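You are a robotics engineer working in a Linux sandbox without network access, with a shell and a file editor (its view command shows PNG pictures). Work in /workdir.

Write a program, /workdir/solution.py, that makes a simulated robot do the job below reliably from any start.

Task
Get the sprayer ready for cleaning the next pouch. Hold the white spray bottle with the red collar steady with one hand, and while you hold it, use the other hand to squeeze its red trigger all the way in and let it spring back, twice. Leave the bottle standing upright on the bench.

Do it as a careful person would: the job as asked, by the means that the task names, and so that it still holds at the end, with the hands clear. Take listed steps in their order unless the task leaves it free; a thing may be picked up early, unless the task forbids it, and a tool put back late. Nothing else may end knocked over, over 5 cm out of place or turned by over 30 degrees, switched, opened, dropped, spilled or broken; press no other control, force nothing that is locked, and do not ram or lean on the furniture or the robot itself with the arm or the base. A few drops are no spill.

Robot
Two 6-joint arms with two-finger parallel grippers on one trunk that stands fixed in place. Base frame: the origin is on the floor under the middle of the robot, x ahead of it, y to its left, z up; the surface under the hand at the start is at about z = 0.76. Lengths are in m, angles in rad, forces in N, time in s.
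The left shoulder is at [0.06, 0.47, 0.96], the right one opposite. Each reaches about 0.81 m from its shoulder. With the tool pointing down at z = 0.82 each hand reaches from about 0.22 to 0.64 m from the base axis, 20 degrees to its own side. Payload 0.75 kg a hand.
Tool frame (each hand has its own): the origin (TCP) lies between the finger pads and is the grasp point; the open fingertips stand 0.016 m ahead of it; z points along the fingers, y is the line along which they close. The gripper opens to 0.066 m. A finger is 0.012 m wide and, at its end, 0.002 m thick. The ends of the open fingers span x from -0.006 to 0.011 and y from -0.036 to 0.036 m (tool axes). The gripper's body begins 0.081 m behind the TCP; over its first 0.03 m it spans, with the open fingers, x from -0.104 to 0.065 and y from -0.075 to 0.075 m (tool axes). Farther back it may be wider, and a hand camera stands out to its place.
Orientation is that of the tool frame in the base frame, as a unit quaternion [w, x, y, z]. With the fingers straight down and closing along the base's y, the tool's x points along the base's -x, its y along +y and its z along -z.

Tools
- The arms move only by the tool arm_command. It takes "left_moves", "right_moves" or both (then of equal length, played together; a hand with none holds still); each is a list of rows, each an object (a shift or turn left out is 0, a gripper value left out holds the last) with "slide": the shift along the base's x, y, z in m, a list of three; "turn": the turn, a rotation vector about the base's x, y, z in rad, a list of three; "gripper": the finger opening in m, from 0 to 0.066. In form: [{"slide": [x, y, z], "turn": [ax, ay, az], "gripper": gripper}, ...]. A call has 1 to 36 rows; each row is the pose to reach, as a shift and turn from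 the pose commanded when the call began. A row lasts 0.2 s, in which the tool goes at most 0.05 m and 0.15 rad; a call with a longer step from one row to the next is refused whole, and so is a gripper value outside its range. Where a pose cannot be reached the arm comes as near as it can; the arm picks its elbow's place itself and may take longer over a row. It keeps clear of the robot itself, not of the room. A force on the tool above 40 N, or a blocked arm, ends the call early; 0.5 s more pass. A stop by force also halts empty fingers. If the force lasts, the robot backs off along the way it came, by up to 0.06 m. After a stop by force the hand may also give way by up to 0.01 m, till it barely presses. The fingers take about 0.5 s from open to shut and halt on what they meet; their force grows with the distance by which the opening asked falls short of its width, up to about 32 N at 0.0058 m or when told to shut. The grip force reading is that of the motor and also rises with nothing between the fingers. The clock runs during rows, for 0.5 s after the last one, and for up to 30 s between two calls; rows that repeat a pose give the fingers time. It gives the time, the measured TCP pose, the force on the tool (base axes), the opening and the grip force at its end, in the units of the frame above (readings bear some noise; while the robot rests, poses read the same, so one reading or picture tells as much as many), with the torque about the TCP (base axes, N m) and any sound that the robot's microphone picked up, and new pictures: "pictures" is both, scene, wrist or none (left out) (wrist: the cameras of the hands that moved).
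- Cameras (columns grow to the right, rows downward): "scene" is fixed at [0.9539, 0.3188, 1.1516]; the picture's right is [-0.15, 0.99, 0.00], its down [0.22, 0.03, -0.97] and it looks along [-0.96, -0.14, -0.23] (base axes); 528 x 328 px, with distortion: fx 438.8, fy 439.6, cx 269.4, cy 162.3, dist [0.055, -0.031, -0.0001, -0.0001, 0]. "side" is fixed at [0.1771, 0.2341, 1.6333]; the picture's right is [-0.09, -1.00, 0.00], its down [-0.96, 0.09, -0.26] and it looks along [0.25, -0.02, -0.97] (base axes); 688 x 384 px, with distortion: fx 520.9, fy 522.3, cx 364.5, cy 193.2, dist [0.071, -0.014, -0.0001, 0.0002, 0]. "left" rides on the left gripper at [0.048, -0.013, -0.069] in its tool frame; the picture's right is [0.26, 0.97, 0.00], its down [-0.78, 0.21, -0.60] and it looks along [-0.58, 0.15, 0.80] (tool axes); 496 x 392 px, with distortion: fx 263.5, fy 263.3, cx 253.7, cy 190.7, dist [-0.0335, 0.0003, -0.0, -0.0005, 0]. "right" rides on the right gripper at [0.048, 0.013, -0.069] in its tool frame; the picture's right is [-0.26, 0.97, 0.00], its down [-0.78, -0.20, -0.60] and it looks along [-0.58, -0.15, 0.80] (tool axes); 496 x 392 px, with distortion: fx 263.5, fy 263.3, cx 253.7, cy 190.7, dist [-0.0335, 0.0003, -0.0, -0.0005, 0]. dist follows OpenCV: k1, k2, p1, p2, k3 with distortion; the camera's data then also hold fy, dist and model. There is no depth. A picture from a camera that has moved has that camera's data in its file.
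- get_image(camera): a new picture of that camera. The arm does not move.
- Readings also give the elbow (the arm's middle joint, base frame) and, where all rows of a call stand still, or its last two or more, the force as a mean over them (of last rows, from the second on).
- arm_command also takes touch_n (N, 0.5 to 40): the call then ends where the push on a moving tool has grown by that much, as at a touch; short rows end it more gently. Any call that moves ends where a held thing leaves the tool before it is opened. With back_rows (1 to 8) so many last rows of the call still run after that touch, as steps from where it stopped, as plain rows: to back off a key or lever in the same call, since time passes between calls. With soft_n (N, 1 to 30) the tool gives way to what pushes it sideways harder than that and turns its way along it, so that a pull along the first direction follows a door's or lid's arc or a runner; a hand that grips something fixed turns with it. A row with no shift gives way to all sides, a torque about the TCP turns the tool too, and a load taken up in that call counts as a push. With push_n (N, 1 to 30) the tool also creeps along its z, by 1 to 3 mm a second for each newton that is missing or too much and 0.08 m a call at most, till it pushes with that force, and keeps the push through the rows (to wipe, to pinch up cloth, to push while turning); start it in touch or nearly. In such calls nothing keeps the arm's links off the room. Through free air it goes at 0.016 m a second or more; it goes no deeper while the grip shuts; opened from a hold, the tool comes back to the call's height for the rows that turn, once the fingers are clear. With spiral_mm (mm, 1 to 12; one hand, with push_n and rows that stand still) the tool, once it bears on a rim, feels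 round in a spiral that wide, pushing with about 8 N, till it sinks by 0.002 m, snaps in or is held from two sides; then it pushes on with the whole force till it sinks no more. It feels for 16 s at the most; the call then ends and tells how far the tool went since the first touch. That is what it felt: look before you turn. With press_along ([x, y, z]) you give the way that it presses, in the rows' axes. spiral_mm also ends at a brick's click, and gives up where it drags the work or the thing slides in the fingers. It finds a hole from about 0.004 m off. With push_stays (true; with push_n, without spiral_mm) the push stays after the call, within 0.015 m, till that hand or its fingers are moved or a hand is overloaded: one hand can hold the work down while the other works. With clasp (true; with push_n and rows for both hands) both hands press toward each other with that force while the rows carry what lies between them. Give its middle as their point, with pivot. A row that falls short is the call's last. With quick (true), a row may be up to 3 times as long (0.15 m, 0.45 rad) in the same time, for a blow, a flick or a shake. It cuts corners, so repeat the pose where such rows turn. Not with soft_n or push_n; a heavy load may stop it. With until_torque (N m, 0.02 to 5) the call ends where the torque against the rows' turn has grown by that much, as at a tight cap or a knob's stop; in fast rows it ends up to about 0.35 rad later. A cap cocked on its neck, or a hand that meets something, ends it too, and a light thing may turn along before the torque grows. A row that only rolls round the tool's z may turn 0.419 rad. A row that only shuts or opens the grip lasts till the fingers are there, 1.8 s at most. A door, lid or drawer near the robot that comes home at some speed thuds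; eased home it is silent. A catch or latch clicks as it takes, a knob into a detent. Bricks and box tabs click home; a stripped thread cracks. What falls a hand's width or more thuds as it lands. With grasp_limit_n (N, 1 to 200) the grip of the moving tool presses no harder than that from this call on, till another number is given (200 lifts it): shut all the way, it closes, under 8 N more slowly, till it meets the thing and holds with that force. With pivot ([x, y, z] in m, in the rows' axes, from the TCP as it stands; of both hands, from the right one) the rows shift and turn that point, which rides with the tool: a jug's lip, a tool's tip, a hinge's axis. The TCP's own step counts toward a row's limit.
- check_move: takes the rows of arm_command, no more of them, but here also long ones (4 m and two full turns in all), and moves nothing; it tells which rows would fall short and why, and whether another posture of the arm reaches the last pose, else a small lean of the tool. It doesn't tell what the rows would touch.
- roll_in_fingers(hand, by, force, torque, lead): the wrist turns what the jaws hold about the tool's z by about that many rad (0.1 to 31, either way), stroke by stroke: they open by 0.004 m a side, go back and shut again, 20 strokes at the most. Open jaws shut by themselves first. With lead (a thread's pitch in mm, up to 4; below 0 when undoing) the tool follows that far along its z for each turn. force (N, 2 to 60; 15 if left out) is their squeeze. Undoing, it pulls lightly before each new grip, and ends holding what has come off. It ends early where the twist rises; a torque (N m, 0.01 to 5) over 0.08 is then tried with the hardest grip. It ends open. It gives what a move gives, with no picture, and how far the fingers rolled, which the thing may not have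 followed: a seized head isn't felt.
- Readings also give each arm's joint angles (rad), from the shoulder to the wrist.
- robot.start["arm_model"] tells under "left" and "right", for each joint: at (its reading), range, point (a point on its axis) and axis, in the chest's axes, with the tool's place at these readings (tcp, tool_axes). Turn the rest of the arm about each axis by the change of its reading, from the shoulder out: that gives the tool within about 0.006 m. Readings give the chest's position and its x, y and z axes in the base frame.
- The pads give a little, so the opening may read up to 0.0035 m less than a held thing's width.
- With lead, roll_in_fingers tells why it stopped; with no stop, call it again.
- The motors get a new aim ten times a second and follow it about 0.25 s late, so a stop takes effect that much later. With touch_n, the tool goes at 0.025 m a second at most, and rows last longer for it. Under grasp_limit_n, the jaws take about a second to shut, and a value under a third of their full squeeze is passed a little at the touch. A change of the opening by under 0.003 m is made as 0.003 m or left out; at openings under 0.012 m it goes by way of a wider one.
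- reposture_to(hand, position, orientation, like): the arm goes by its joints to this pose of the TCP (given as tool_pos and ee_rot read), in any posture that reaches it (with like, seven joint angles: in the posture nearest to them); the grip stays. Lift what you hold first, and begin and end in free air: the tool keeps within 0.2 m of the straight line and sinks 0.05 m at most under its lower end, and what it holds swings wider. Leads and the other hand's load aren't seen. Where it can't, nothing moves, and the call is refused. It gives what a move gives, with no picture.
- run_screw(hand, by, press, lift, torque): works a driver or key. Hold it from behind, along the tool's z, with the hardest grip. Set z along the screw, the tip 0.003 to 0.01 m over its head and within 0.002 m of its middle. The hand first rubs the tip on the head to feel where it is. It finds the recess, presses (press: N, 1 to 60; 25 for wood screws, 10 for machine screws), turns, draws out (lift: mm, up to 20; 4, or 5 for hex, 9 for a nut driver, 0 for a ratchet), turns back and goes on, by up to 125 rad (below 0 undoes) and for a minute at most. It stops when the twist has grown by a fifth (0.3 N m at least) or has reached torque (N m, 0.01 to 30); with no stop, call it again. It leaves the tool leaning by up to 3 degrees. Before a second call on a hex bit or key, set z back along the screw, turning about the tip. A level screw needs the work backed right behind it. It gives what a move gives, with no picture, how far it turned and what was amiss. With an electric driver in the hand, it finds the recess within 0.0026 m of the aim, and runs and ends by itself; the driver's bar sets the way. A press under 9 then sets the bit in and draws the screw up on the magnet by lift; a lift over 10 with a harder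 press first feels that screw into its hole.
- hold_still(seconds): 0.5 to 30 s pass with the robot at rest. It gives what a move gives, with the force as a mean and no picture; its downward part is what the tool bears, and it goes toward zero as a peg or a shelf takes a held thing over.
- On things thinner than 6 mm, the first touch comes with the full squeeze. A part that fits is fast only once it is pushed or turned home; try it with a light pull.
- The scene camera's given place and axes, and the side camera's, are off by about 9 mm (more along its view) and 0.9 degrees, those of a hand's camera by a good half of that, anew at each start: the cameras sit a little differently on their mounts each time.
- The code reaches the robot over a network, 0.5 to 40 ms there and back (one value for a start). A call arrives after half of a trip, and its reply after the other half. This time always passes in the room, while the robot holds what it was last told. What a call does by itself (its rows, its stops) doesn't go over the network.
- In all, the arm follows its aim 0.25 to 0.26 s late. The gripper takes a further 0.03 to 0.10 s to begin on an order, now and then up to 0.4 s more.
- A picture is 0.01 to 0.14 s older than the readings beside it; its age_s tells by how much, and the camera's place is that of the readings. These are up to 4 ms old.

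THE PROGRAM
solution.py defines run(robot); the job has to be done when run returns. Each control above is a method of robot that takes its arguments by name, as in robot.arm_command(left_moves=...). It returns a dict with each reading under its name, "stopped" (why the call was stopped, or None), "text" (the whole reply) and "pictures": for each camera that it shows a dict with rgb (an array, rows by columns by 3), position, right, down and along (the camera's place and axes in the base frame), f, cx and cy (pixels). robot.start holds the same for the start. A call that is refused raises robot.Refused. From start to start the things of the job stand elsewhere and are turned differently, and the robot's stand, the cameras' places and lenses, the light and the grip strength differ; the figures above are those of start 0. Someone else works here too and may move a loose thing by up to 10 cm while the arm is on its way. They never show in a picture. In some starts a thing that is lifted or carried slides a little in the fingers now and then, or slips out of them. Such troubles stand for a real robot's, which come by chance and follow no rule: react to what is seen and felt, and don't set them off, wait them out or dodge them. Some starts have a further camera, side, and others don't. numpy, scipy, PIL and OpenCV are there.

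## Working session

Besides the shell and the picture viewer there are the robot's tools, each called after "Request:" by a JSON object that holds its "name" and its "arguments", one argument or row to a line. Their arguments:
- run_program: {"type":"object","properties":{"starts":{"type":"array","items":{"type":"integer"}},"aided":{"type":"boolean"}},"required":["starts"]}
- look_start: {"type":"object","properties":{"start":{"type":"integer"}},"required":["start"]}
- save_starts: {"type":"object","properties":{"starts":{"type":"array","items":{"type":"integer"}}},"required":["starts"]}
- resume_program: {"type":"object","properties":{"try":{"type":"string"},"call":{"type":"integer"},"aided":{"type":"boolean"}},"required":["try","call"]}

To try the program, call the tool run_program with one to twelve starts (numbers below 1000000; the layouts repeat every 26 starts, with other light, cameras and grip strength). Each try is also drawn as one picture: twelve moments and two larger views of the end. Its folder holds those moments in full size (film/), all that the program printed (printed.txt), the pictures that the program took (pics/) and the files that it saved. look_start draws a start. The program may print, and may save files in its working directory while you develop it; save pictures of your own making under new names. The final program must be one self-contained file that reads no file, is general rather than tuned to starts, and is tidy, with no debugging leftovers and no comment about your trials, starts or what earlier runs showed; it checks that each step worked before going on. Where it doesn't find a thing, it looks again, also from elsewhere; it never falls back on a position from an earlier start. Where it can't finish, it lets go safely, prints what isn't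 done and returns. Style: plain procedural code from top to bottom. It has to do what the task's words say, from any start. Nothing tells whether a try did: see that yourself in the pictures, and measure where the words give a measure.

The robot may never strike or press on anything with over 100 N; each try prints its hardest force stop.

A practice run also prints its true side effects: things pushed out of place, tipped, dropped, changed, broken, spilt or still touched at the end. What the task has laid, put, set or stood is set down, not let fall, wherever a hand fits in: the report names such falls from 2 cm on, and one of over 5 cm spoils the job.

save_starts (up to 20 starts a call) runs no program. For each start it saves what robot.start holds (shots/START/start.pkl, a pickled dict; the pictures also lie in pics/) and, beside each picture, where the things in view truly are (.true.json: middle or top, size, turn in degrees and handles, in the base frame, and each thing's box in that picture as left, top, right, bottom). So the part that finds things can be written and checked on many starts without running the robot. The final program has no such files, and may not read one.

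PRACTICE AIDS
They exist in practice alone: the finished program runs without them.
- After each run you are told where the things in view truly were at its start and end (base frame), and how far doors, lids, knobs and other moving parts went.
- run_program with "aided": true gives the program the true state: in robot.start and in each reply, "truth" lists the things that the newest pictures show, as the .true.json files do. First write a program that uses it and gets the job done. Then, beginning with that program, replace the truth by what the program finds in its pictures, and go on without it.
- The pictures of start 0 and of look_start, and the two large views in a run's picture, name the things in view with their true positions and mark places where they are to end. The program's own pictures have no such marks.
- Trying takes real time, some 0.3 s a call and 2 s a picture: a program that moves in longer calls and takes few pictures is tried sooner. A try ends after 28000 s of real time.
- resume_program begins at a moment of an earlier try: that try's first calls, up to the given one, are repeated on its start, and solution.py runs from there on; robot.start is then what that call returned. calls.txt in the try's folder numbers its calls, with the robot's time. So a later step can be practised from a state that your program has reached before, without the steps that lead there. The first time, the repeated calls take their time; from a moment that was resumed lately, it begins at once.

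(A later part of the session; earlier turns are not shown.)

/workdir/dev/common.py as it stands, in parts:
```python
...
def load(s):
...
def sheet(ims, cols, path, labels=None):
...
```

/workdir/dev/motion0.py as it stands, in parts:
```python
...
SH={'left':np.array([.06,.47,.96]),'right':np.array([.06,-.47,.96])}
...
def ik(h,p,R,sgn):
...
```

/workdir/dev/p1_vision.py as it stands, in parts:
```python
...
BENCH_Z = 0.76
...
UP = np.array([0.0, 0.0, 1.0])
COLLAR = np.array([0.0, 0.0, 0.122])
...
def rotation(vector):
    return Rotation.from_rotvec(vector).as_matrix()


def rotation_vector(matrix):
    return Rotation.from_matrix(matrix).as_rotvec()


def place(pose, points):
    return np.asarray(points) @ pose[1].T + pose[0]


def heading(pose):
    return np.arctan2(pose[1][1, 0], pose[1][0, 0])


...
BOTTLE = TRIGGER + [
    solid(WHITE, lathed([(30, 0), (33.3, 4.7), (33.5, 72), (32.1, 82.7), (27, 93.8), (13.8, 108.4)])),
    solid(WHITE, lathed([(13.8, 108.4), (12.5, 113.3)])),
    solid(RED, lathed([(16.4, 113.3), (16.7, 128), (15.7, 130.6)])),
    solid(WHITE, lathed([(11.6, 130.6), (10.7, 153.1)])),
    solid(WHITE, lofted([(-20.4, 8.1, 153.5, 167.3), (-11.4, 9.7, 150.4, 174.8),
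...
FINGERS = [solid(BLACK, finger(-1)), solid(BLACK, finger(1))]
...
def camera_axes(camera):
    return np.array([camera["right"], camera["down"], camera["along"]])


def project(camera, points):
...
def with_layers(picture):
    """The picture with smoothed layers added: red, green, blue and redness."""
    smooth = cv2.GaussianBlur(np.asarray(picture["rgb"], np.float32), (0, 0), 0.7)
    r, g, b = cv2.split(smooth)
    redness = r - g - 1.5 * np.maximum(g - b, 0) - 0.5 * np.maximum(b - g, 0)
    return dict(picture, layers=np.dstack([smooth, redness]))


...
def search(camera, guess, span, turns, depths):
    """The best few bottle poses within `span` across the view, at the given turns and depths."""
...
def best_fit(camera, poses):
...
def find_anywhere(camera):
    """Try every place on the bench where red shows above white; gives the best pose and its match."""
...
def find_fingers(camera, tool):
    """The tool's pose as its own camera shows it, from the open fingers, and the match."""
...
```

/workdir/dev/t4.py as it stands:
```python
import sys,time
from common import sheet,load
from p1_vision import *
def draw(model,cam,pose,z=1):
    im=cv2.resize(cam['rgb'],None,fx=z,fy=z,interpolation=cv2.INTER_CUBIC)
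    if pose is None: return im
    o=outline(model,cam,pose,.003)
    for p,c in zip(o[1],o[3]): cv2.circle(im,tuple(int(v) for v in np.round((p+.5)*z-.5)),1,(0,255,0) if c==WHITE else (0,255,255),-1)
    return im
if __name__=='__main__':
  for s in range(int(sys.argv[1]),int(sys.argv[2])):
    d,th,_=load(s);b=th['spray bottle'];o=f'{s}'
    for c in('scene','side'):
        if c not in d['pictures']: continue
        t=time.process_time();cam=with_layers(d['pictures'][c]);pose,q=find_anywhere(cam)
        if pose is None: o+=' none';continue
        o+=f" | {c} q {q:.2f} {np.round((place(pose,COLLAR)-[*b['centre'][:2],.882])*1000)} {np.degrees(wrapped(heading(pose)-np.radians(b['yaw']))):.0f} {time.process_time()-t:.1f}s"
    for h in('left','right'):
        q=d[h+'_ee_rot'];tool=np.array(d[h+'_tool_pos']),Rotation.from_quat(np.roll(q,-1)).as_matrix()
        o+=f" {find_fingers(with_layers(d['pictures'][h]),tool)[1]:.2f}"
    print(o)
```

Request:
{"name": "run_program", "arguments": {
  "starts": [9,0],
  "aided": true
}}

```text
start 9: the program ran to its end; ended at 43 s after 37 calls; force stops 0; side effects: none; picture: runs/005_start9/film.png
truly, at the start (base frame, m): spray bottle middle [0.357, 0.0, 0.823], turned 72.0 degrees; spray trigger middle [0.368, 0.035, 0.895], turned to -0.0 degrees (shut 0.0, open 20.0); spray head middle [0.362, 0.014, 0.912], turned 72.0 degrees; teal plastic cup middle [0.508, 0.362, 0.831], turned -90.0 degrees; wooden toggle middle [0.421, 0.357, 0.762], turned -152.0 degrees; tape roll on its spool middle [0.524, 0.419, 0.842], turned 94.0 degrees; tape dispenser middle [0.53, 0.392, 0.805], turned -90.0 degrees; deep teal pouch middle [0.648, 0.332, 0.87]; slim red pouch middle [0.657, 0.207, 0.818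]; slim red pouch middle [0.657, 0.207, 0.779]
truly, at the end (base frame, m): spray bottle middle [0.357, 0.0, 0.823], turned 72.0 degrees; spray trigger middle [0.368, 0.035, 0.895], turned to -0.0 degrees (shut 0.0, open 20.0); spray head middle [0.362, 0.014, 0.912], turned 72.0 degrees; teal plastic cup middle [0.508, 0.362, 0.831], turned -90.0 degrees; slim red pouch middle [0.657, 0.207, 0.818]; slim red pouch middle [0.657, 0.207, 0.779]; tape dispenser middle [0.53, 0.392, 0.805], turned -90.0 degrees; tape roll on its spool middle [0.524, 0.419, 0.842], turned 94.0 degrees; deep teal pouch middle [0.648, 0.332, 0.87]
truly, parts that move: spray trigger turns from 0 (shut) to 20 (open) degrees: -0 at the start, -0 to -0 on the way, -0 at the end
] 72.0 0    trigger -0.0
31 (0.09, 0, 0.01) left t 37.3 err [-2.7  3.3 -5.4] [0.1 0.8 0.1] F [-7.3, 10.0, 6.4] w 0.066 0.1 [ 1.01  0.35  0.    2.43  0.   -1.01 -0.  ] None
31 (0.09, 0, 0.01) right t 37.3 err [-2.3 -3.3 -4.2] [0.  0.7 0.2] F [-6.5, -9.6, 5.6] w 0.066 0.1 [ 1.01  0.34  0.    2.43 -0.   -1.01  0.  ] None
    bottle [0.357, 0.0, 0.823] 72.0 0    trigger -0.0
32 (0.08, 0, 0.01) left t 38.2 err [-3.3  3.4 -4.5] [0.1 0.7 0.1] F [-8.3, 9.9, 5.0] w 0.066 0.1 [ 1.01  0.36  0.    2.39  0.   -0.99 -0.  ] None
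32 (0.08, 0, 0.01) right t 38.2 err [-2.6 -3.2 -4.2] [0.  0.7 0.2] F [-6.8, -10.3, 5.3] w 0.066 0.2 [ 1.01  0.36  0.    2.39 -0.   -0.99  0.  ] None
    bottle [0.357, 0.0, 0.823] 72.0 0    trigger -0.0
33 (0.07, 0, 0.01) left t 39.1 err [-3.3  3.3 -4.9] [0.1 0.8 0.1] F [-8.0, 10.0, 5.2] w 0.066 0.0 [ 1.01  0.37  0.    2.36  0.   -0.97 -0.  ] None
33 (0.07, 0, 0.01) right t 39.1 err [-2.7 -3.3 -4.9] [-0.1  0.7  0.3] F [-7.2, -10.0, 6.0] w 0.066 0.0 [ 1.01  0.38  0.    2.35 -0.   -0.97  0.  ] None
    bottle [0.357, 0.0, 0.823] 72.0 0    trigger -0.0
34 (0.075, 0, 0.01) left t 40.1 err [-0.4 -0.9 -4.7] [-0.   0.7  0.1] F [3.1, -4.9, 5.3] w 0.066 0.0 [ 1.01  0.37  0.    2.36  0.   -0.97 -0.  ] None
34 (0.075, 0, 0.01) right t 40.1 err [-0.1  0.3 -5.7] [-0.1  0.7  0.2] F [3.7, 7.2, 2.6] w 0.066 0.0 [ 1.01  0.38  0.    2.36 -0.   -0.97  0.  ] None
    bottle [0.357, 0.0, 0.823] 72.0 0    trigger -0.0
35 (0.08, 0, 0.01) left t 41.0 err [-0.4 -0.6 -8. ] [0.  1.1 0.2] F [3.4, -8.4, 0.2] w 0.066 0.1 [ 1.01  0.37  0.    2.37  0.   -0.98 -0.  ] None
35 (0.08, 0, 0.01) right t 41.0 err [-0.1  0.2 -9.3] [-0.1  1.2  0.2] F [4.0, 8.0, -1.8] w 0.066 0.1 [ 1.01  0.38  0.    2.37 -0.   -0.98  0.  ] None
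    bottle [0.357, 0.0, 0.823] 72.0 0    trigger -0.0
36 (0.09, 0, 0.01) left t 42.0 err [ -0.9   0.5 -15. ] [-0.   2.   0.2] F [6.1, -9.9, -8.9] w 0.066 0.2 [ 1.01  0.37  0.    2.41  0.   -1.   -0.  ] None
36 (0.09, 0, 0.01) right t 42.0 err [ -0.1  -0.8 -15.8] [-0.1  2.   0.2] F [5.7, 10.3, -9.1] w 0.066 0.1 [ 1.    0.38  0.    2.41 -0.   -1.01  0.  ] None
    bottle [0.357, 0.0, 0.823] 72.0 0    trigger -0.0
37 (0.1, 0, 0.01) left t 42.9 err [ -0.7   0.4 -15.6] [0.1 2.1 0.2] F [6.4, -10.8, -11.3] w 0.066 0.1 [ 1.01  0.36  0.    2.45  0.   -1.02 -0.  ] None
37 (0.1, 0, 0.01) right t 42.9 err [  0.3  -0.7 -15.5] [-0.1  2.   0.2] F [7.2, 10.5, -11.3] w 0.066 0.0 [ 1.    0.36  0.    2.45 -0.   -1.03  0.  ] None
    bottle [0.357, 0.0, 0.823] 72.0 0    trigger -0.0

start 0: the program ran to its end; ended at 44 s after 37 calls; force stops 0; side effects: none; picture: runs/005_start0/film.png
truly, at the start (base frame, m): spray bottle middle [0.418, 0.201, 0.823], turned -141.0 degrees; spray trigger middle [0.389, 0.178, 0.895], turned to -0.0 degrees (shut 0.0, open 20.0); spray head middle [0.406, 0.192, 0.912], turned -141.0 degrees; tape roll on its spool middle [0.524, 0.419, 0.842], turned 94.0 degrees; teal plastic cup middle [0.508, 0.362, 0.831], turned -90.0 degrees; wooden toggle middle [0.421, 0.357, 0.762], turned -152.0 degrees; tape dispenser middle [0.53, 0.392, 0.805], turned -90.0 degrees; tailor's chalk middle [0.457, 0.5, 0.763], turned -10.0 degrees; deep teal pouch middle [0.648, 0.332, 0.87]; small toothbrush for seams middle [0.489, 0.51, 0.764], turned -16.0 degrees; navy wiping rag middle [0.555, 0.513, 0.763], its own corners [[0.484, 0.532, 0.763], [0.489, 0.476, 0.761], [0.601, 0.45, 0.761], [0.607, 0.567, 0.761]], 100% lying open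; gas lighter middle [0.49, 0.585, 0.766], turned -111.0 degrees; slim red pouch middle [0.657, 0.207, 0.818]; shallow teal pouch middle [0.727, 0.358, 0.82]; slim red pouch middle [0.657, 0.207, 0.779]
truly, at the end (base frame, m): spray bottle middle [0.418, 0.201, 0.823], turned -141.0 degrees; spray trigger middle [0.389, 0.178, 0.895], turned to -0.0 degrees (shut 0.0, open 20.0); spray head middle [0.406, 0.192, 0.912], turned -141.0 degrees; wooden toggle middle [0.421, 0.357, 0.762], turned -152.0 degrees; teal plastic cup middle [0.508, 0.362, 0.831], turned -90.0 degrees; tape roll on its spool middle [0.524, 0.419, 0.842], turned 94.0 degrees; tape dispenser middle [0.53, 0.392, 0.805], turned -90.0 degrees; tailor's chalk middle [0.457, 0.5, 0.763], turned -10.0 degrees; slim red pouch middle [0.657, 0.207, 0.818]; deep teal pouch middle [0.648, 0.332, 0.87]; slim red pouch middle [0.657, 0.207, 0.779]; small toothbrush for seams middle [0.489, 0.51, 0.764], turned -16.0 degrees; navy wiping rag middle [0.555, 0.513, 0.763], its own corners [[0.484, 0.532, 0.763], [0.489, 0.476, 0.761], [0.601, 0.45, 0.761], [0.607, 0.567, 0.761]], 100% lying open; gas lighter middle [0.49, 0.585, 0.766], turned -111.0 degrees; shallow teal pouch middle [0.727, 0.358, 0.82]
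truly, parts that move: spray trigger turns from 0 (shut) to 20 (open) degrees: -0 at the start, -0 to -0 on the way, -0 at the end
, 0.01) left t 38.2 err [-3.5  2.3 -2.1] [-0.   0.6  0. ] F [-9.0, 5.7, 5.8] w 0.066 0.1 [ 0.65  0.2   0.    2.81  0.   -1.25 -0.  ] None
31 (0.09, 0, 0.01) right t 38.2 err [-0.2 -3.  -9.7] [ 0.  1. -0.] F [-5.7, -16.0, 4.8] w 0.066 0.1 [ 1.08  0.75  0.    1.55  0.   -0.54  0.  ] None
    bottle [0.418, 0.201, 0.823] -141.0 0    trigger -0.0
32 (0.08, 0, 0.01) left t 39.2 err [-3.9  2.2 -3.2] [ 0.   0.8 -0. ] F [-8.4, 6.2, 4.0] w 0.066 0.1 [ 0.65  0.21  0.    2.78  0.   -1.23 -0.  ] None
32 (0.08, 0, 0.01) right t 39.2 err [-1.3 -2.5 -9.6] [0.1 1.  0.1] F [-7.6, -15.8, 4.8] w 0.066 0.0 [ 1.08  0.78  0.    1.5   0.   -0.51 -0.  ] None
    bottle [0.418, 0.201, 0.823] -141.0 0    trigger -0.0
33 (0.07, 0, 0.01) left t 40.1 err [-3.3  2.4 -2.7] [0.  0.7 0. ] F [-9.8, 4.8, 6.4] w 0.066 0.2 [ 0.65  0.22  0.    2.74  0.   -1.2  -0.  ] None
33 (0.07, 0, 0.01) right t 40.1 err [ -1.8  -2.6 -10. ] [0.  1.1 0. ] F [-7.6, -16.1, 5.0] w 0.066 0.1 [ 1.08  0.8   0.    1.44  0.   -0.48 -0.  ] None
    bottle [0.418, 0.201, 0.823] -141.0 0    trigger -0.0
34 (0.075, 0, 0.01) left t 41.1 err [ 1.  -0.5 -2.2] [-0.1  0.5 -0. ] F [6.2, -5.0, 5.4] w 0.066 0.1 [ 0.65  0.22  0.    2.74  0.   -1.21 -0.  ] None
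34 (0.075, 0, 0.01) right t 41.1 err [ -0.6  -0.5 -14.2] [0.  1.4 0. ] F [3.3, 8.3, 1.7] w 0.066 0.1 [ 1.08  0.8   0.    1.46  0.   -0.49 -0.  ] None
    bottle [0.418, 0.201, 0.823] -141.0 0    trigger -0.0
35 (0.08, 0, 0.01) left t 42.0 err [ 1.2 -0.7 -3.4] [-0.1  0.6 -0. ] F [6.3, -5.4, 3.4] w 0.066 0.0 [ 0.64  0.22  0.    2.76  0.   -1.22 -0.  ] None
35 (0.08, 0, 0.01) right t 42.0 err [ -0.6  -0.8 -21.9] [ 0.   2.1 -0. ] F [5.8, 11.9, -3.0] w 0.066 0.0 [ 1.08  0.8   0.    1.48  0.   -0.5  -0.  ] None
    bottle [0.418, 0.201, 0.823] -141.0 0    trigger -0.0
36 (0.09, 0, 0.01) left t 43.0 err [ 1.4 -0.6 -6.9] [-0.2  1.3 -0. ] F [8.2, -5.3, -6.0] w 0.066 0.0 [ 0.64  0.22  0.    2.79  0.   -1.24 -0.  ] None
36 (0.09, 0, 0.01) right t 43.0 err [ -1.3  -2.9 -34.7] [ 0.1  3.3 -0.2] F [9.1, 17.5, -10.2] w 0.066 0.0 [ 1.08  0.79  0.    1.54  0.   -0.53 -0.  ] None
    bottle [0.418, 0.201, 0.823] -141.0 0    trigger -0.0
37 (0.1, 0, 0.01) left t 44.0 err [ 0.6 -0.4 -8.4] [-0.2  1.5  0.1] F [9.2, -4.1, -9.3] w 0.066 0.0 [ 0.65  0.22  0.    2.82  0.   -1.27 -0.  ] None
37 (0.1, 0, 0.01) right t 44.0 err [ -1.9  -3.5 -33.6] [ 0.   3.1 -0.2] F [8.0, 16.6, -10.7] w 0.066 0.0 [ 1.08  0.77  0.    1.6  -0.   -0.56 -0.  ] None
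    bottle [0.418, 0.201, 0.823] -141.0 0    trigger -0.0
```

```bash
cd /workdir/dev; cat > t5.py <<'E'
from p1_vision import *
import motion0 as m, pickle
for st,h,B,yaw in((9,'left',[.357,0,.76],72),(0,'right',[.418,.201,.76],-141)):
    L=pickle.load(open(f'../runs/005_start{st}/log.pkl','rb'))
    prev=None;g=(np.array(B),rotation(np.radians(yaw)*UP));print(st,h)
    a=np.arctan2(*(B-m.SH[h])[1::-1]);A=rotation(a*UP)
    for tag,r in L[1:]:
        qc=m.ik(h,*r['cmd'][h],-1);q=np.array(r[h+'_joint angles']);k=[0,1,3,5]
        o=f"{tag:20s} cmd-q {np.round((qc-q)[k]*1000).astype(int)} dq {np.round((q-(prev if prev is not None else q))[k]*1000).astype(int)}";prev=q
        if h in r['pictures']:
            cam=with_layers(r['pictures'][h]);p,qq=best_fit(cam,search(cam,g,.05,[0],np.geomspace(.8,1.25,9)))
            o+=f" q {qq:.2f} {np.round((place(p,COLLAR)-place(g,COLLAR))@A*1000,1)} {np.degrees(rotation_vector(p[1]@g[1].T)@A).round(1)}"
        print(o)
E
OPENBLAS_NUM_THREADS=1 python3 t5.py
```

```text
9 left
repost               cmd-q [  2 -30   4 -14] dq [0 0 0 0]
(0.1, 0, 0.02)       cmd-q [  2   2   4 -18] dq [   0  186   21 -235]
still                cmd-q [  2   2   2 -16] dq [ 0  0  2 -2]
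still                cmd-q [  2   0   0 -16] dq [0 2 2 0]
(0.1, 0, 0.025)      cmd-q [  0 -19   0  -4] dq [2 0 0 7]
(0.1, 0, 0.03)       cmd-q [  0 -36   0   6] dq [ 0 -2  0 10]
(0.1, 0, 0.035)      cmd-q [  0 -35   0   2] dq [  0 -20   0  23]
(0.1, 0, 0.04)       cmd-q [  0 -34  -1   3] dq [  0 -20   0  19]
(0.1, 0, 0.05)       cmd-q [  0 -33  -4   1] dq [  0 -38   0  42]
(0.1, 0, 0.045)      cmd-q [  0 -13  -3  -9] dq [  0  -2   0 -10]
(0.1, 0, 0.04)       cmd-q [ 0 -3 -1 -8] dq [  0   9   0 -21]
(0.1, 0, 0.035)      cmd-q [ 0 -3  0 -7] dq [  0  19   0 -21]
(0.1, 0, 0.03)       cmd-q [ 0 -5  0 -5] dq [  0  21   0 -21]
(0.1, 0, 0.02)       cmd-q [ 0 -2 -2 -5] dq [  0  35   2 -39]
(0.1, 0, 0.01)       cmd-q [ 0 -2 -3 -7] dq [  0  40   0 -36]
(0.1, 0, 0.01)       cmd-q [ 0 -2 -3 -5] dq [ 0  0  0 -2] q 0.82 [-7.2  0.4 -5.1] [-1.8  1.4 -0.2]
(0.1, 0.005, 0.01)   cmd-q [-3 -4 -4 -5] dq [-16   2   0   0] q 0.81 [-7.4  0.3 -4.9] [-1.8  1.5 -0.5]
(0.1, 0.01, 0.01)    cmd-q [-3 -4 -4 -5] dq [-19   0   0   0] q 0.84 [-7.2  0.  -4.8] [-1.8  1.6 -0.6]
(0.1, 0.015, 0.01)   cmd-q [-4 -6 -5 -3] dq [-19   2   0  -2] q 0.84 [-7.2  0.2 -4.5] [-1.9  1.5 -0.1]
(0.1, 0.025, 0.01)   cmd-q [-2 -5 -6 -2] dq [-40   0  -2   0] q 0.82 [-7.   0.2 -4.4] [-1.9  1.5 -0.2]
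(0.1, 0.02, 0.01)    cmd-q [ 3 -5 -4 -2] dq [14  0  0  0] q 0.81 [-7.3  0.2 -4.1] [-1.9  1.5 -0. ]
(0.1, 0.015, 0.01)   cmd-q [ 3 -6 -3 -3] dq [19  0  0  0] q 0.83 [-7.1  0.2 -4.4] [-1.9  1.4 -0.1]
(0.1, 0.01, 0.01)    cmd-q [ 4 -6 -2 -3] dq [19  0  0  0] q 0.85 [-7.   0.3 -4.5] [-1.8  1.4 -0.5]
(0.1, 0.005, 0.01)   cmd-q [ 2 -6 -2 -3] dq [21  0  0  0] q 0.82 [-7.1  0.3 -4.7] [-1.9  1.6 -0.5]
(0.1, 0, 0.01)       cmd-q [ 2 -6 -1 -3] dq [19  0  0  0] q 0.83 [-7.1  0.3 -5.2] [-1.9  1.4 -0.1]
(0.1, -0.01, 0.01)   cmd-q [ 4 -6 -4 -3] dq [37  0  2  0] q 0.83 [-6.8  0.7 -5.4] [-1.8  1.2  0.2]
(0.1, -0.025, 0.01)  cmd-q [ 3 -5 -8 -2] dq [58  0  0  0] q 0.82 [-7.   0.8 -5.7] [-1.8  1.4  0.6]
(0.1, 0, 0.01)       cmd-q [-4 -6 -1 -3] dq [-89   0  -2   0] q 0.82 [-6.8  0.4 -4.7] [-1.8  1.2 -0.2]
(0.095, 0, 0.01)     cmd-q [ -4  -4 -13   4] dq [ 0  5 -7  4] q 0.82 [-7.   0.4 -4.9] [-1.8  1.2 -0.2]
(0.09, 0, 0.01)      cmd-q [ -2  -5 -12   3] dq [ -2   9 -19  12] q 0.82 [-7.   0.6 -4.7] [-1.8  1.3 -0.2]
(0.08, 0, 0.01)      cmd-q [ -2  -4 -14   3] dq [  0  14 -35  21] q 0.80 [-7.   0.5 -4.6] [-1.8  1.4 -0.2]
(0.07, 0, 0.01)      cmd-q [ -4  -2 -14   1] dq [  2  14 -37  23] q 0.77 [-6.7  1.  -4.2] [-1.8  1.3 -0.1]
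(0.075, 0, 0.01)     cmd-q [ -2 -10   4  -7] dq [-2  0  0 -2] q 0.77 [-6.8  1.  -4.2] [-1.8  1.3 -0.1]
(0.08, 0, 0.01)      cmd-q [ -2 -18   5  -7] dq [  0   0  18 -11] q 0.78 [-6.6  1.1 -4.3] [-1.8  1.3 -0.1]
(0.09, 0, 0.01)      cmd-q [ -2 -33   4  -7] dq [  0   0  38 -21] q 0.82 [-6.8  1.1 -4.6] [-1.8  1.3  0. ]
(0.1, 0, 0.01)       cmd-q [ -2 -35   6  -8] dq [  0 -13  35 -21] q 0.81 [-6.8  0.5 -4.9] [-1.9  1.5 -0.1]
0 right
repost               cmd-q [ -1 -51   2  -7] dq [0 0 0 0]
(0.1, 0, 0.02)       cmd-q [ 1 -5  0 -6] dq [  -2   75   19 -138]
still                cmd-q [ 2 -7  0 -6] dq [-1  2  0  0]
still                cmd-q [ 2 -7 -2 -5] dq [ 0  0  2 -1]
(0.1, 0, 0.025)      cmd-q [  2 -18  -4   4] dq [0 0 2 1]
(0.1, 0, 0.03)       cmd-q [  2 -29  -4   1] dq [ 0  0  0 14]
(0.1, 0, 0.035)      cmd-q [  2 -39  -3  -1] dq [ 0  0 -2 13]
(0.1, 0, 0.04)       cmd-q [  2 -50  -5   2] dq [0 0 2 8]
(0.1, 0, 0.05)       cmd-q [  2 -47  -7   0] dq [  0 -23   0  25]
(0.1, 0, 0.045)      cmd-q [  2 -37  -4  -7] dq [ 0  0 -2 -4]
(0.1, 0, 0.04)       cmd-q [  2 -27  -3  -9] dq [  0   0   0 -10]
(0.1, 0, 0.035)      cmd-q [  2 -16  -5  -6] dq [  0   0   2 -14]
(0.1, 0, 0.03)       cmd-q [ 2 -6 -4 -5] dq [  0   0   0 -12]
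(0.1, 0, 0.02)       cmd-q [ 2 -5 -4 -8] dq [  0  21   0 -18]
(0.1, 0, 0.01)       cmd-q [ 2 -6 -5 -8] dq [  0  23   0 -21]
(0.1, 0, 0.01)       cmd-q [ 2 -6 -5 -8] dq [0 0 0 0] q 0.84 [ -9.6 -29.4 -17.4] [ 4.7  1.9 -3.6]
(0.1, 0.005, 0.01)   cmd-q [ 2 -6 -6 -6] dq [10  0  0 -2] q 0.83 [-10.2 -28.9 -17.8] [ 4.6  1.6 -3.6]
(0.1, 0.01, 0.01)    cmd-q [ 4 -6 -6 -6] dq [9 0 0 0] q 0.78 [-10.1 -28.9 -18.4] [ 4.5  1.6 -3.6]
(0.1, 0.015, 0.01)   cmd-q [ 5 -6 -8 -6] dq [10  1  1  0] q 0.83 [-10.  -28.9 -18.8] [ 4.5  1.5 -3.8]
(0.1, 0.025, 0.01)   cmd-q [  4  -7 -10  -5] dq [23  2  0 -1] q 0.85 [-10.7 -28.3 -20. ] [ 4.3  1.4 -3.7]
(0.1, 0.02, 0.01)    cmd-q [-3 -8 -8 -5] dq [-4  0 -1  0] q 0.84 [-10.7 -28.8 -19.7] [ 4.3  1.4 -3.7]
(0.1, 0.015, 0.01)   cmd-q [-4 -8 -7 -5] dq [-10   0   0   0] q 0.84 [-10.1 -29.3 -19.3] [ 4.4  1.4 -3.9]
(0.1, 0.01, 0.01)    cmd-q [-5 -9 -6 -3] dq [-10   0   0  -2] q 0.81 [ -9.7 -29.3 -18.6] [ 4.5  1.5 -3.9]
(0.1, 0.005, 0.01)   cmd-q [ -5 -11  -6  -3] dq [-11   2   0   0] q 0.81 [-10.1 -29.3 -18.2] [ 4.5  1.6 -3.7]
(0.1, 0, 0.01)       cmd-q [ -3 -11  -3  -3] dq [-12   0  -2   0] q 0.86 [ -9.1 -30.  -17.5] [ 4.8  2.2 -3.8]
(0.1, -0.01, 0.01)   cmd-q [ -6 -11  -4  -3] dq [-19   0   0   0] q 0.91 [ -8.2 -30.2 -16.6] [ 5.   2.7 -3.7]
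(0.1, -0.025, 0.01)  cmd-q [ -6 -11  -5  -3] dq [-32   2  -2   0] q 0.92 [ -7.4 -30.6 -15. ] [ 5.1  3.1 -3.8]
(0.1, 0, 0.01)       cmd-q [  4 -13  -3  -3] dq [44  0  2  0] q 0.89 [ -9.  -29.8 -17.2] [ 4.9  2.3 -3.7]
(0.095, 0, 0.01)     cmd-q [  2  -9 -10   1] dq [  2   8 -19   9] q 0.90 [ -8.3 -29.5 -17.1] [ 5.1  3.  -3.8]
(0.09, 0, 0.01)      cmd-q [ 2 -8 -8 -2] dq [  0  12 -28  17] q 0.87 [ -8.2 -29.1 -16.8] [ 5.1  2.9 -3.9]
(0.08, 0, 0.01)      cmd-q [ 1 -9 -9  0] dq [  1  27 -53  26] q 0.87 [ -8.6 -28.1 -16.5] [ 5.1  2.4 -3.7]
(0.07, 0, 0.01)      cmd-q [ -1  -6 -11   1] dq [  2  24 -54  28] q 0.76 [ -7.8 -27.5 -16. ] [ 4.7  1.1 -3.9]
(0.075, 0, 0.01)     cmd-q [ -1 -22   3  -7] dq [ 0  2 14 -7] q 0.79 [ -8.5 -28.2 -16.1] [ 4.8  1.6 -3.7]
(0.08, 0, 0.01)      cmd-q [  1 -33   6  -9] dq [ -2  -2  25 -12] q 0.80 [ -9.1 -29.1 -16.2] [ 4.8  1.7 -3.5]
(0.09, 0, 0.01)      cmd-q [  1 -52   3  -7] dq [  0  -7  57 -30] q 0.82 [ -9.5 -31.2 -16.8] [ 4.7  1.8 -3.4]
(0.1, 0, 0.01)       cmd-q [  1 -49  -1  -5] dq [  0 -28  56 -29] q 0.78 [-10.1 -31.9 -17.6] [ 4.5  1.6 -3.3]
```

```bash
cd /workdir/dev; cat > p2_arm.py <<'E'

# ---------------------------------------------------------------- the arms

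HANDS = ("left", "right")
SHOULDER = {"left": np.array([0.06, 0.47, 0.96]), "right": np.array([0.06, -0.47, 0.96])}
UPPER_ARM, FOREARM, HAND_LENGTH = 0.3058, 0.3, 0.2
ELBOW_OFFSET = 0.196
OPEN = 0.066
FINGERTIPS = np.array([0.004, 0.0, 0.016])
WRIST_DOWN, WRIST_UP = 1, -1


def tool_axes(azimuth, pitch, roll=0.0):
    """Fingers pointing toward `azimuth`, `pitch` below the level."""
    return rotation(azimuth * UP) @ rotation([0, np.pi / 2 + pitch, 0]) @ rotation(roll * UP)


def bearing(hand, point):
    offset = point - SHOULDER[hand]
    return np.arctan2(offset[1], offset[0])


def joints_for(hand, pose, wrist):
    """Waist, shoulder, elbow, forearm roll, wrist bend and hand roll; all 0 for an upright arm."""
    centre = pose[0] - HAND_LENGTH * pose[1][:, 2] - SHOULDER[hand]
    waist = np.arctan2(centre[1], centre[0])
    elbow = np.arccos(np.clip((centre @ centre - UPPER_ARM ** 2 - FOREARM ** 2)
                              / (2 * UPPER_ARM * FOREARM), -1, 1))
    shoulder = (np.arctan2(np.hypot(*centre[:2]), centre[2])
                - np.arctan2(FOREARM * np.sin(elbow), UPPER_ARM + FOREARM * np.cos(elbow)))
    rest = (rotation(waist * UP) @ rotation([0, shoulder + elbow, 0])).T @ pose[1]
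    return np.array([waist, shoulder, elbow,
                     np.arctan2(wrist * rest[1, 2], wrist * rest[0, 2]),
                     wrist * np.arccos(np.clip(rest[2, 2], -1, 1)),
                     np.arctan2(wrist * rest[2, 1], -wrist * rest[2, 0])])


def pose_for(hand, joints):
    upper = rotation(joints[0] * UP) @ rotation([0, joints[1], 0])
    fore = upper @ rotation([0, joints[2], 0])
    axes = fore @ Rotation.from_euler("ZYZ", joints[3:]).as_matrix()
    return SHOULDER[hand] + (UPPER_ARM * upper + FOREARM * fore + HAND_LENGTH * axes) @ UP, axes


def friction_lead(joints, way):
    """How far each joint's command must lead it, for the way it last went (1, -1 or 0: unknown)."""
    reach = UPPER_ARM * np.sin(joints[1]) + FOREARM * np.sin(joints[1] + joints[2])
    rising = np.array([0.0025, -0.005, 0.003, 0.003, 0.002, 0.003])
    falling = np.array([-0.0025, -0.015 - 0.068 * reach, -0.011, -0.003, -0.006, -0.003])
    return (rising + falling + way * (rising - falling)) / 2


def tool_pose(job, hand):
    quaternion = np.roll(job["now"][hand + "_ee_rot"], -1)
    return np.array(job["now"][hand + "_tool_pos"]), Rotation.from_quat(quaternion).as_matrix()


def wrist_side(job, hand):
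    return WRIST_DOWN if job["now"][hand + "_joint angles"][5] > 0 else WRIST_UP


def opening(job, hand):
    return job["now"][hand + "_grip_width"]


def call(job, control, **arguments):
    reply = getattr(job["robot"], control)(**arguments)
    job["now"].update(reply)
    return reply


def between(start, goal, step):
    """Poses along the straight way from `start` to `goal`, without `start`."""
    shift, turn = goal[0] - start[0], rotation_vector(goal[1] @ start[1].T)
    count = int(max(np.linalg.norm(shift) / step, np.linalg.norm(turn) / 0.09)) + 1
    return [(start[0] + share * shift, rotation(share * turn) @ start[1])
            for share in np.arange(1, count + 1) / count]


def follow(job, hand, path):
    """Run the tool through some poses, leading each joint by its friction. True if nothing stopped it."""
    for first in range(0, len(path), 30):
        wrist, way = wrist_side(job, hand), job["way"][hand]
        joints = joints_for(hand, tool_pose(job, hand), wrist)
        origin = pose_for(hand, joints + friction_lead(joints, way))
        aims = []
        for pose in path[first:first + 30]:
            previous, joints = joints, joints_for(hand, pose, wrist)
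            way = np.where(np.abs(joints - previous) > 0.0015, np.sign(joints - previous), way)
            if not aims:
                aims.append(pose_for(hand, previous + friction_lead(previous, way)))
            aims.append(pose_for(hand, joints + friction_lead(joints, way)))
        rows = [{"slide": (position - origin[0]).tolist(),
                 "turn": rotation_vector(axes @ origin[1].T).tolist()}
                for position, axes in aims + aims[-1:]]
        reply = call(job, "arm_command", **{hand + "_moves": rows})
        job["way"][hand] = way
        if reply["stopped"]:
            return False
    return True


def move(job, hand, goal, tolerance=0.01, step=0.025):
    """Go straight to a pose and correct what the soft joints leave. True once it is there."""
    for _ in range(4):
        if not follow(job, hand, between(tool_pose(job, hand), goal, step)):
            return False
        if np.linalg.norm(tool_pose(job, hand)[0] - goal[0]) < tolerance:
            return True
    return False


def swing(job, hand, goal, wrist):
    """Go to a pose in free air by the joints, which lets the wrist bend over to its other side."""
    before = joints_for(hand, tool_pose(job, hand), wrist_side(job, hand))
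    joints = joints_for(hand, goal, wrist)
    mirror = 1 if hand == "right" else -1
    like = np.insert(joints * [mirror, 1, 1, mirror, 1, mirror]
                     + [0, -ELBOW_OFFSET, ELBOW_OFFSET, 0, 0, 0], 2, 0)
    quaternion = np.roll(Rotation.from_matrix(goal[1]).as_quat(), 1)
    call(job, "reposture_to", hand=hand, position=goal[0].tolist(),
         orientation=quaternion.tolist(), like=like.tolist())
    job["way"][hand] = np.sign(joints - before)


def grip(job, hand, width, force=200):
    """Open or shut the fingers and wait for them; gives the opening reached."""
    call(job, "arm_command", grasp_limit_n=force, **{hand + "_moves": [{"gripper": width}] * 5})
    return opening(job, hand)


# ---------------------------------------------------------------- looking

def calibrate(job, hand, camera):
    """Keep the best measure so far of how the hand's camera sits relative to its fingers."""
    if opening(job, hand) < OPEN - 0.001 or job["mount"][hand]["match"] > 0.9:
        return
    (position, axes), match = find_fingers(camera, tool_pose(job, hand))
    if match > job["mount"][hand]["match"]:
        job["mount"][hand] = dict(position=(camera["position"] - position) @ axes,
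                                  axes=camera_axes(camera) @ axes, match=match)


def hand_view(job, hand):
    """A new picture from a hand, its place corrected and its own fingers blanked out."""
    camera = with_layers(call(job, "get_image", camera=hand)["pictures"][hand])
    calibrate(job, hand, camera)
    tool, mount = tool_pose(job, hand), job["mount"][hand]
    camera["position"] = place(tool, mount["position"])
    camera["right"], camera["down"], camera["along"] = mount["axes"] @ tool[1].T
    covered = np.zeros(camera["layers"].shape[:2], np.uint8)
    for _, corners, _ in FINGERS:
        shut = np.sign(corners) * [0, (OPEN - opening(job, hand)) / 2, 0]
        pixels = project(camera, place(tool, corners - shut))
        cv2.fillConvexPoly(covered, cv2.convexHull(pixels.round().astype(np.int32)), 1)
    camera["layers"][cv2.dilate(covered, np.ones((5, 5))) > 0] = np.nan
    return camera

E
cat > dbg.py <<'E'

import pickle
_LOG=[];_OUT=open('trace.txt','w')
def say(*a): print(*a,file=_OUT,flush=True)
_call=call
def call(job,control,**a):
    try: r=_call(job,control,**a)
    except Exception as e:
        say('REFUSED',control,e);raise
    _LOG.append((control,dict(r)))
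    hs=[h for h in HANDS if h+'_moves' in a or a.get('hand')==h]
    s=f"{len(_LOG)} {control[:7]} {a.get('camera','')} t={r.get('time')}"
    for h in hs: s+=f" {h} {r[h+'_tool_pos']} F{r[h+'_ft_force']} w={r[h+'_grip_width']} g={r[h+'_grasp_force']} {r['stopped'] or ''}"
    for t in r.get('truth',[]):
        if t['name']=='spray bottle': s+=f" | bottle {t['centre']} {t['yaw']} {t['tilt']}"
        if t['name']=='spray trigger': s+=f" | trig {t['now']}"
    for l in r['text'].split('\n'):
        if not l.startswith(('time','left_','right_','chest','left joints allow','right joints allow')): s+='\n   >> '+l
    say(s);return r
_hv=hand_view
_VIEWS=[]
def hand_view(job,hand):
    c=_hv(job,hand);c['n']=len(_LOG);c['hand']=hand;c['tool']=tool_pose(job,hand);c['width']=opening(job,hand);return c
_bf=best_fit
def best_fit(camera,*a,**k):
    pose,q=_bf(camera,*a,**k)
    _VIEWS.append(({k:v for k,v in camera.items() if k!='layers'},pose,q))
    s=f"   fit {camera.get('hand','fixed')} q={q:.2f} collar {np.round(place(pose,COLLAR),4)} yaw {np.degrees(heading(pose)):.1f} tilt {np.degrees(np.arccos(min(1,pose[1][2,2]))):.1f}"
    if 'tool' in camera: s+=f" tips_in_bottle {np.round((place(camera['tool'],FINGERTIPS)-pose[0])@pose[1]*1000,1)}"
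    say(s);return pose,q
_run=run
def run(robot):
    try: _run(robot)
    finally: pickle.dump((_LOG,_VIEWS),open('log.pkl','wb'))
E
cat > exp1.py <<'E'
def look(job,h,wide=False):
    cam=hand_view(job,h);g=job['seen'][h]
    poses=search(cam,g,.07,[-.15,0,.15],np.geomspace(.72,1.35,13)) if wide else [g]
    job['seen'][h],q=best_fit(cam,poses);return job['seen'][h]
def at(tips,axes): return tips-axes@FINGERTIPS,axes
def sq(b,back,up=0,inn=0):
    axes=b[1]@tool_axes(-np.pi/2,np.radians(10))
    return at(place(b,[.0125-inn,-.008+back,.127+up]),axes)
def ho(b,back,up=0):
    az=bearing('right',b[0]);axes=tool_axes(az,np.radians(20))
    return at(place(b,[0,0,.072])-(back+.009)*rotation(az*UP)[:,0]+up*UP,axes)
def run(robot):
    job=dict(robot=robot,now=dict(robot.start),way={h:np.zeros(6) for h in HANDS},mount={h:dict(match=-1) for h in HANDS})
    for h in HANDS: calibrate(job,h,with_layers(robot.start['pictures'][h]))
    b,q=find_anywhere(with_layers(robot.start['pictures']['side']))
    b=np.r_[b[0][:2],BENCH_Z],rotation(heading(b)*UP)
    job['seen']={h:b for h in HANDS}
    swing(job,'left',sq(b,.16,.12),WRIST_UP);swing(job,'right',ho(b,.17,.16),WRIST_UP)
    move(job,'right',ho(b,.14,.04));b=look(job,'right',True)
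    for back,up in((.08,.015),(.045,.005),(.02,.002),(.008,0),(0,0)):
        say(move(job,'right',ho(b,back,up),.0015,.008));b=look(job,'right')
    grip(job,'right',0,12);look(job,'right');call(job,'hold_still',seconds=3);look(job,'right');call(job,'get_image',camera='scene')
    b=job['seen']['left']
    move(job,'left',sq(b,.13,.03));b=look(job,'left',True)
    for back,up in((.07,.012),(.04,.005),(.022,.002),(.011,.001),(0,0)):
        say(move(job,'left',sq(b,back,up),.0015,.008));b=look(job,'left')
    for f in(4,8,12,18,25,200):
        grip(job,'left',0,f);look(job,'left')
    look(job,'right');call(job,'get_image',camera='scene')
    grip(job,'left',OPEN);b=look(job,'left')
    grip(job,'left',0);look(job,'left')
    grip(job,'left',OPEN);b=look(job,'left')
    move(job,'left',sq(b,.06,.005),.01,.008);look(job,'left')
    grip(job,'right',OPEN);b=look(job,'right')
    move(job,'right',ho(b,.08,.01),.01,.008);look(job,'right')
    say(job['mount'])
E
cat > views.py <<'E'
import sys,pickle
from common import sheet
from t4 import *
L,V=pickle.load(open(sys.argv[1]+'/log.pkl','rb'));ims=[];lab=[]
for n in map(int,sys.argv[2:]):
    v=[v for v in V if v[0].get('n')==n]
    if v: c,p,q=max(v,key=lambda v:v[2]);ims.append(draw(BOTTLE,c,p)[::-1,::-1]);lab.append(f"{n} {c['hand']} {q:.2f}")
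    else:
        for k,c in L[n-1][1]['pictures'].items(): ims.append(c['rgb'][::-1,::-1] if k in('left','right') else c['rgb'][:,(c['rgb'].shape[1]-496)//2:][:,:496]);lab.append(f'{n} {k}')
sheet(ims,min(3,len(ims)),'/tmp/a.png',lab)
E
cat p1_vision.py p2_arm.py exp1.py dbg.py > ../solution.py
```

```text
(no output)
```

Request:
{"name": "run_program", "arguments": {
  "starts": [4],
  "aided": true
}}

```text
start 4: the program ran to its end; ended at 64 s after 61 calls; force stops 0; side effects: none; picture: runs/006_start4/film.png
truly, at the start (base frame, m): spray bottle middle [0.391, 0.006, 0.823], turned 31.0 degrees; spray trigger middle [0.423, 0.025, 0.895], turned to -0.0 degrees (shut 0.0, open 20.0); spray head middle [0.404, 0.014, 0.912], turned 31.0 degrees; teal plastic cup middle [0.458, 0.462, 0.831], turned -90.0 degrees; slim red pouch middle [0.607, 0.308, 0.818]; wooden toggle middle [0.371, 0.457, 0.762], turned -152.0 degrees; deep teal pouch middle [0.598, 0.432, 0.87]; slim red pouch middle [0.607, 0.308, 0.779]; tape roll on its spool middle [0.474, 0.519, 0.842], turned 94.0 degrees
truly, at the end (base frame, m): spray bottle middle [0.396, 0.011, 0.823], turned 36.0 degrees; spray trigger middle [0.426, 0.033, 0.895], turned to -0.0 degrees (shut 0.0, open 20.0); spray head middle [0.408, 0.02, 0.912], turned 36.0 degrees; slim red pouch middle [0.607, 0.308, 0.818]; slim red pouch middle [0.607, 0.308, 0.779]; kitchen scale tare button middle [0.684, -0.225, 0.779], slid to -0.0 (shut 0.0, open 0.002); teal plastic cup middle [0.458, 0.462, 0.831], turned -90.0 degrees; wooden toggle middle [0.371, 0.457, 0.762], turned -152.0 degrees; yellow-lined red pouch middle [0.773, 0.062, 0.772]; deep teal pouch middle [0.598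, 0.432, 0.87]; tape dispenser middle [0.48, 0.492, 0.805], turned -90.0 degrees; kitchen scale middle [0.77, -0.17, 0.769], turned -90.0 degrees
truly, parts that move: spray trigger turns from 0 (shut) to 20 (open) degrees: -0 at the start, -0 to 20 on the way, -0 at the end; kitchen scale tare button slides from 0 (shut) to 2 (open) mm: -0 at the start, -0 to -0 on the way, -0 at the end
```

```bash
cd /workdir; grep -v get_ima runs/006_start4/trace.txt | cut -c1-190 | head -75
```

```text
   fit fixed q=0.93 collar [3.878e-01 8.000e-04 8.771e-01] yaw 30.8 tilt 0.6
1 repostu  t=3.8 left [0.3138, 0.1489, 1.0018] F[9.1, -12.7, -4.9] w=0.066 g=0.1  | bottle [0.391, 0.006, 0.823] 31.0 0 | trig -0.0
2 repostu  t=6.8 right [0.2768, -0.1572, 0.9923] F[5.9, 12.3, -1.2] w=0.066 g=0.1  | bottle [0.391, 0.006, 0.823] 31.0 0 | trig -0.0
3 arm_com  t=8.8 right [0.2958, -0.1341, 0.8811] F[-4.0, -8.4, 8.2] w=0.066 g=0.1  | bottle [0.391, 0.006, 0.823] 31.0 0 | trig -0.0
   >> taken
   fit right q=0.79 collar [0.3618 0.0266 0.8785] yaw 38.1 tilt 3.8 tips_in_bottle [-138.1  -81.5  112.6]
5 arm_com  t=12.2 right [0.3083, -0.0615, 0.8516] F[-4.8, -11.3, 5.6] w=0.066 g=0.0  | bottle [0.391, 0.006, 0.823] 31.0 0 | trig -0.0
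6 arm_com  t=13.3 right [0.3092, -0.0614, 0.8519] F[-3.0, -2.4, -8.8] w=0.066 g=0.0  | bottle [0.391, 0.006, 0.823] 31.0 0 | trig -0.0
7 arm_com  t=14.4 right [0.311, -0.0636, 0.8522] F[4.8, 9.2, -11.8] w=0.066 g=0.1  | bottle [0.391, 0.006, 0.823] 31.0 0 | trig -0.0
8 arm_com  t=15.6 right [0.3082, -0.0626, 0.8527] F[2.5, 7.8, -13.1] w=0.066 g=0.0  | bottle [0.391, 0.006, 0.823] 31.0 0 | trig -0.0
False
   >> taken
   fit right q=0.73 collar [0.365  0.0264 0.8811] yaw 36.9 tilt 4.2 tips_in_bottle [-87.1 -29.5  84.3]
10 arm_com  t=17.6 right [0.3325, -0.0324, 0.8468] F[-7.0, -10.6, 6.3] w=0.066 g=0.1  | bottle [0.391, 0.006, 0.823] 31.0 0 | trig -0.0
11 arm_com  t=18.7 right [0.3327, -0.0329, 0.8448] F[-5.0, -10.1, 5.4] w=0.066 g=0.1  | bottle [0.391, 0.006, 0.823] 31.0 0 | trig -0.0
True
   >> taken
   fit right q=0.80 collar [0.3679 0.0251 0.8811] yaw 36.8 tilt 4.2 tips_in_bottle [-51.1 -17.4  76.1]
13 arm_com  t=20.5 right [0.3465, -0.0134, 0.8426] F[-8.8, -10.3, 5.4] w=0.066 g=0.0  | bottle [0.391, 0.006, 0.823] 31.0 0 | trig -0.0
True
   >> taken
   fit right q=0.79 collar [0.369  0.0238 0.881 ] yaw 36.5 tilt 4.5 tips_in_bottle [-28.6  -8.1  74.5]
15 arm_com  t=21.9 right [0.3559, -0.004, 0.8398] F[-7.7, -10.3, 6.3] w=0.066 g=0.0  | bottle [0.391, 0.006, 0.823] 31.0 0 | trig -0.0
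True
   >> taken
   fit right q=0.75 collar [0.3696 0.0229 0.8805] yaw 36.7 tilt 4.7 tips_in_bottle [-15.7  -4.8  72. ]
17 arm_com  t=23.1 right [0.3607, 0.0018, 0.8395] F[-7.2, -11.8, 6.6] w=0.066 g=0.1  | bottle [0.391, 0.006, 0.823] 31.0 0 | trig -0.0
True
   >> taken
   fit right q=0.70 collar [0.3701 0.0227 0.8803] yaw 36.6 tilt 4.8 tips_in_bottle [-8.7 -2.6 71.8]
19 arm_com  t=25.1 right [0.3613, 0.0027, 0.8399] F[-6.3, -6.9, 5.9] w=0.0607 g=9.6  | bottle [0.392, 0.007, 0.823] 32.0 0 | trig -0.0
   >> taken
   fit right q=0.69 collar [0.3706 0.0238 0.8803] yaw 37.4 tilt 4.9 tips_in_bottle [-8.8 -2.6 72.2]
21 hold_st  t=28.8 | bottle [0.392, 0.007, 0.823] 32.0 0 | trig -0.0
   >> taken
   fit right q=0.71 collar [0.3713 0.0241 0.8803] yaw 37.9 tilt 4.8 tips_in_bottle [-9.  -2.6 72.2]
   >> taken
24 arm_com  t=30.6 left [0.3285, 0.1235, 0.9241] F[-6.5, 9.7, 8.5] w=0.066 g=0.0  | bottle [0.392, 0.008, 0.823] 32.0 0 | trig -0.0
   >> taken
   fit left q=0.88 collar [0.3918 0.0115 0.8954] yaw 35.1 tilt 1.4 tips_in_bottle [ 11.4 112.5 146.5]
26 arm_com  t=33.3 left [0.3576, 0.0821, 0.9167] F[-6.5, 10.5, 6.4] w=0.066 g=0.0  | bottle [0.392, 0.008, 0.823] 32.0 0 | trig -0.0
True
   >> taken
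   fit left q=0.88 collar [0.3922 0.0107 0.8935] yaw 35.1 tilt 1.8 tips_in_bottle [ 12.5  62.6 140.8]
28 arm_com  t=35.6 left [0.3754, 0.0569, 0.9077] F[-6.0, 10.8, 6.6] w=0.066 g=0.1  | bottle [0.393, 0.008, 0.823] 32.0 0 | trig -0.0
True
   >> taken
   fit left q=0.82 collar [0.392  0.0111 0.8921] yaw 33.9 tilt 2.7 tips_in_bottle [ 12.   31.6 132.9]
30 arm_com  t=37.2 left [0.385, 0.0418, 0.904] F[-9.3, 9.4, 6.1] w=0.066 g=0.0  | bottle [0.393, 0.008, 0.823] 33.0 0 | trig -0.0
True
   >> taken
   fit left q=0.84 collar [0.3911 0.0108 0.8914] yaw 33.8 tilt 2.6 tips_in_bottle [ 12.   13.5 129.2]
32 arm_com  t=38.6 left [0.3919, 0.034, 0.9037] F[-8.1, 11.5, 6.0] w=0.066 g=0.2  | bottle [0.393, 0.008, 0.823] 33.0 0 | trig -0.0
True
   >> taken
   fit left q=0.81 collar [0.3911 0.0109 0.8911] yaw 33.8 tilt 2.9 tips_in_bottle [ 13.5   3.  128.9]
34 arm_com  t=40.0 left [0.3974, 0.0244, 0.9026] F[-7.7, 12.4, 6.8] w=0.066 g=0.1  | bottle [0.393, 0.008, 0.823] 33.0 0 | trig -0.0
True
   >> taken
   fit left q=0.76 collar [0.391  0.011  0.8908] yaw 33.8 tilt 3.0 tips_in_bottle [ 12.8  -8.1 127.6]
36 arm_com  t=42.2 left [0.3985, 0.0241, 0.9018] F[-6.8, 11.0, 5.2] w=0.0578 g=2.2  | bottle [0.393, 0.008, 0.823] 32.0 0 | trig 1.4
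   >> taken
   fit left q=0.66 collar [0.3915 0.0104 0.891 ] yaw 33.3 tilt 3.0 tips_in_bottle [ 13.5  -8.  126.6]
38 arm_com  t=43.8 left [0.3975, 0.0233, 0.9017] F[-6.2, 11.1, 7.0] w=0.0545 g=4.8  | bottle [0.393, 0.008, 0.823] 32.0 0 | trig 6.8
   >> taken
   fit left q=0.60 collar [0.3915 0.0111 0.8905] yaw 33.6 tilt 2.8 tips_in_bottle [ 11.7  -8.8 127. ]
40 arm_com  t=45.4 left [0.3966, 0.022, 0.9015] F[-5.9, 6.8, 7.0] w=0.0512 g=9.4  | bottle [0.394, 0.008, 0.823] 32.0 0 | trig 13.9
   >> heard: click
   >> taken
   fit left q=0.64 collar [0.3917 0.0106 0.8904] yaw 33.9 tilt 2.7 tips_in_bottle [ 10.2  -8.9 126.9]
42 arm_com  t=47.0 left [0.396, 0.0212, 0.9015] F[-5.6, 3.7, 6.5] w=0.0485 g=16.2  | bottle [0.394, 0.008, 0.823] 32.0 0 | trig 20.0
   >> taken
   fit left q=0.62 collar [0.3921 0.0106 0.8904] yaw 33.7 tilt 2.5 tips_in_bottle [  8.9  -9.  126.9]
44 arm_com  t=48.7 left [0.3963, 0.0211, 0.9015] F[-6.2, 6.4, 2.6] w=0.0482 g=25.8  | bottle [0.394, 0.008, 0.823] 32.0 0 | trig 20.0
   >> taken
```

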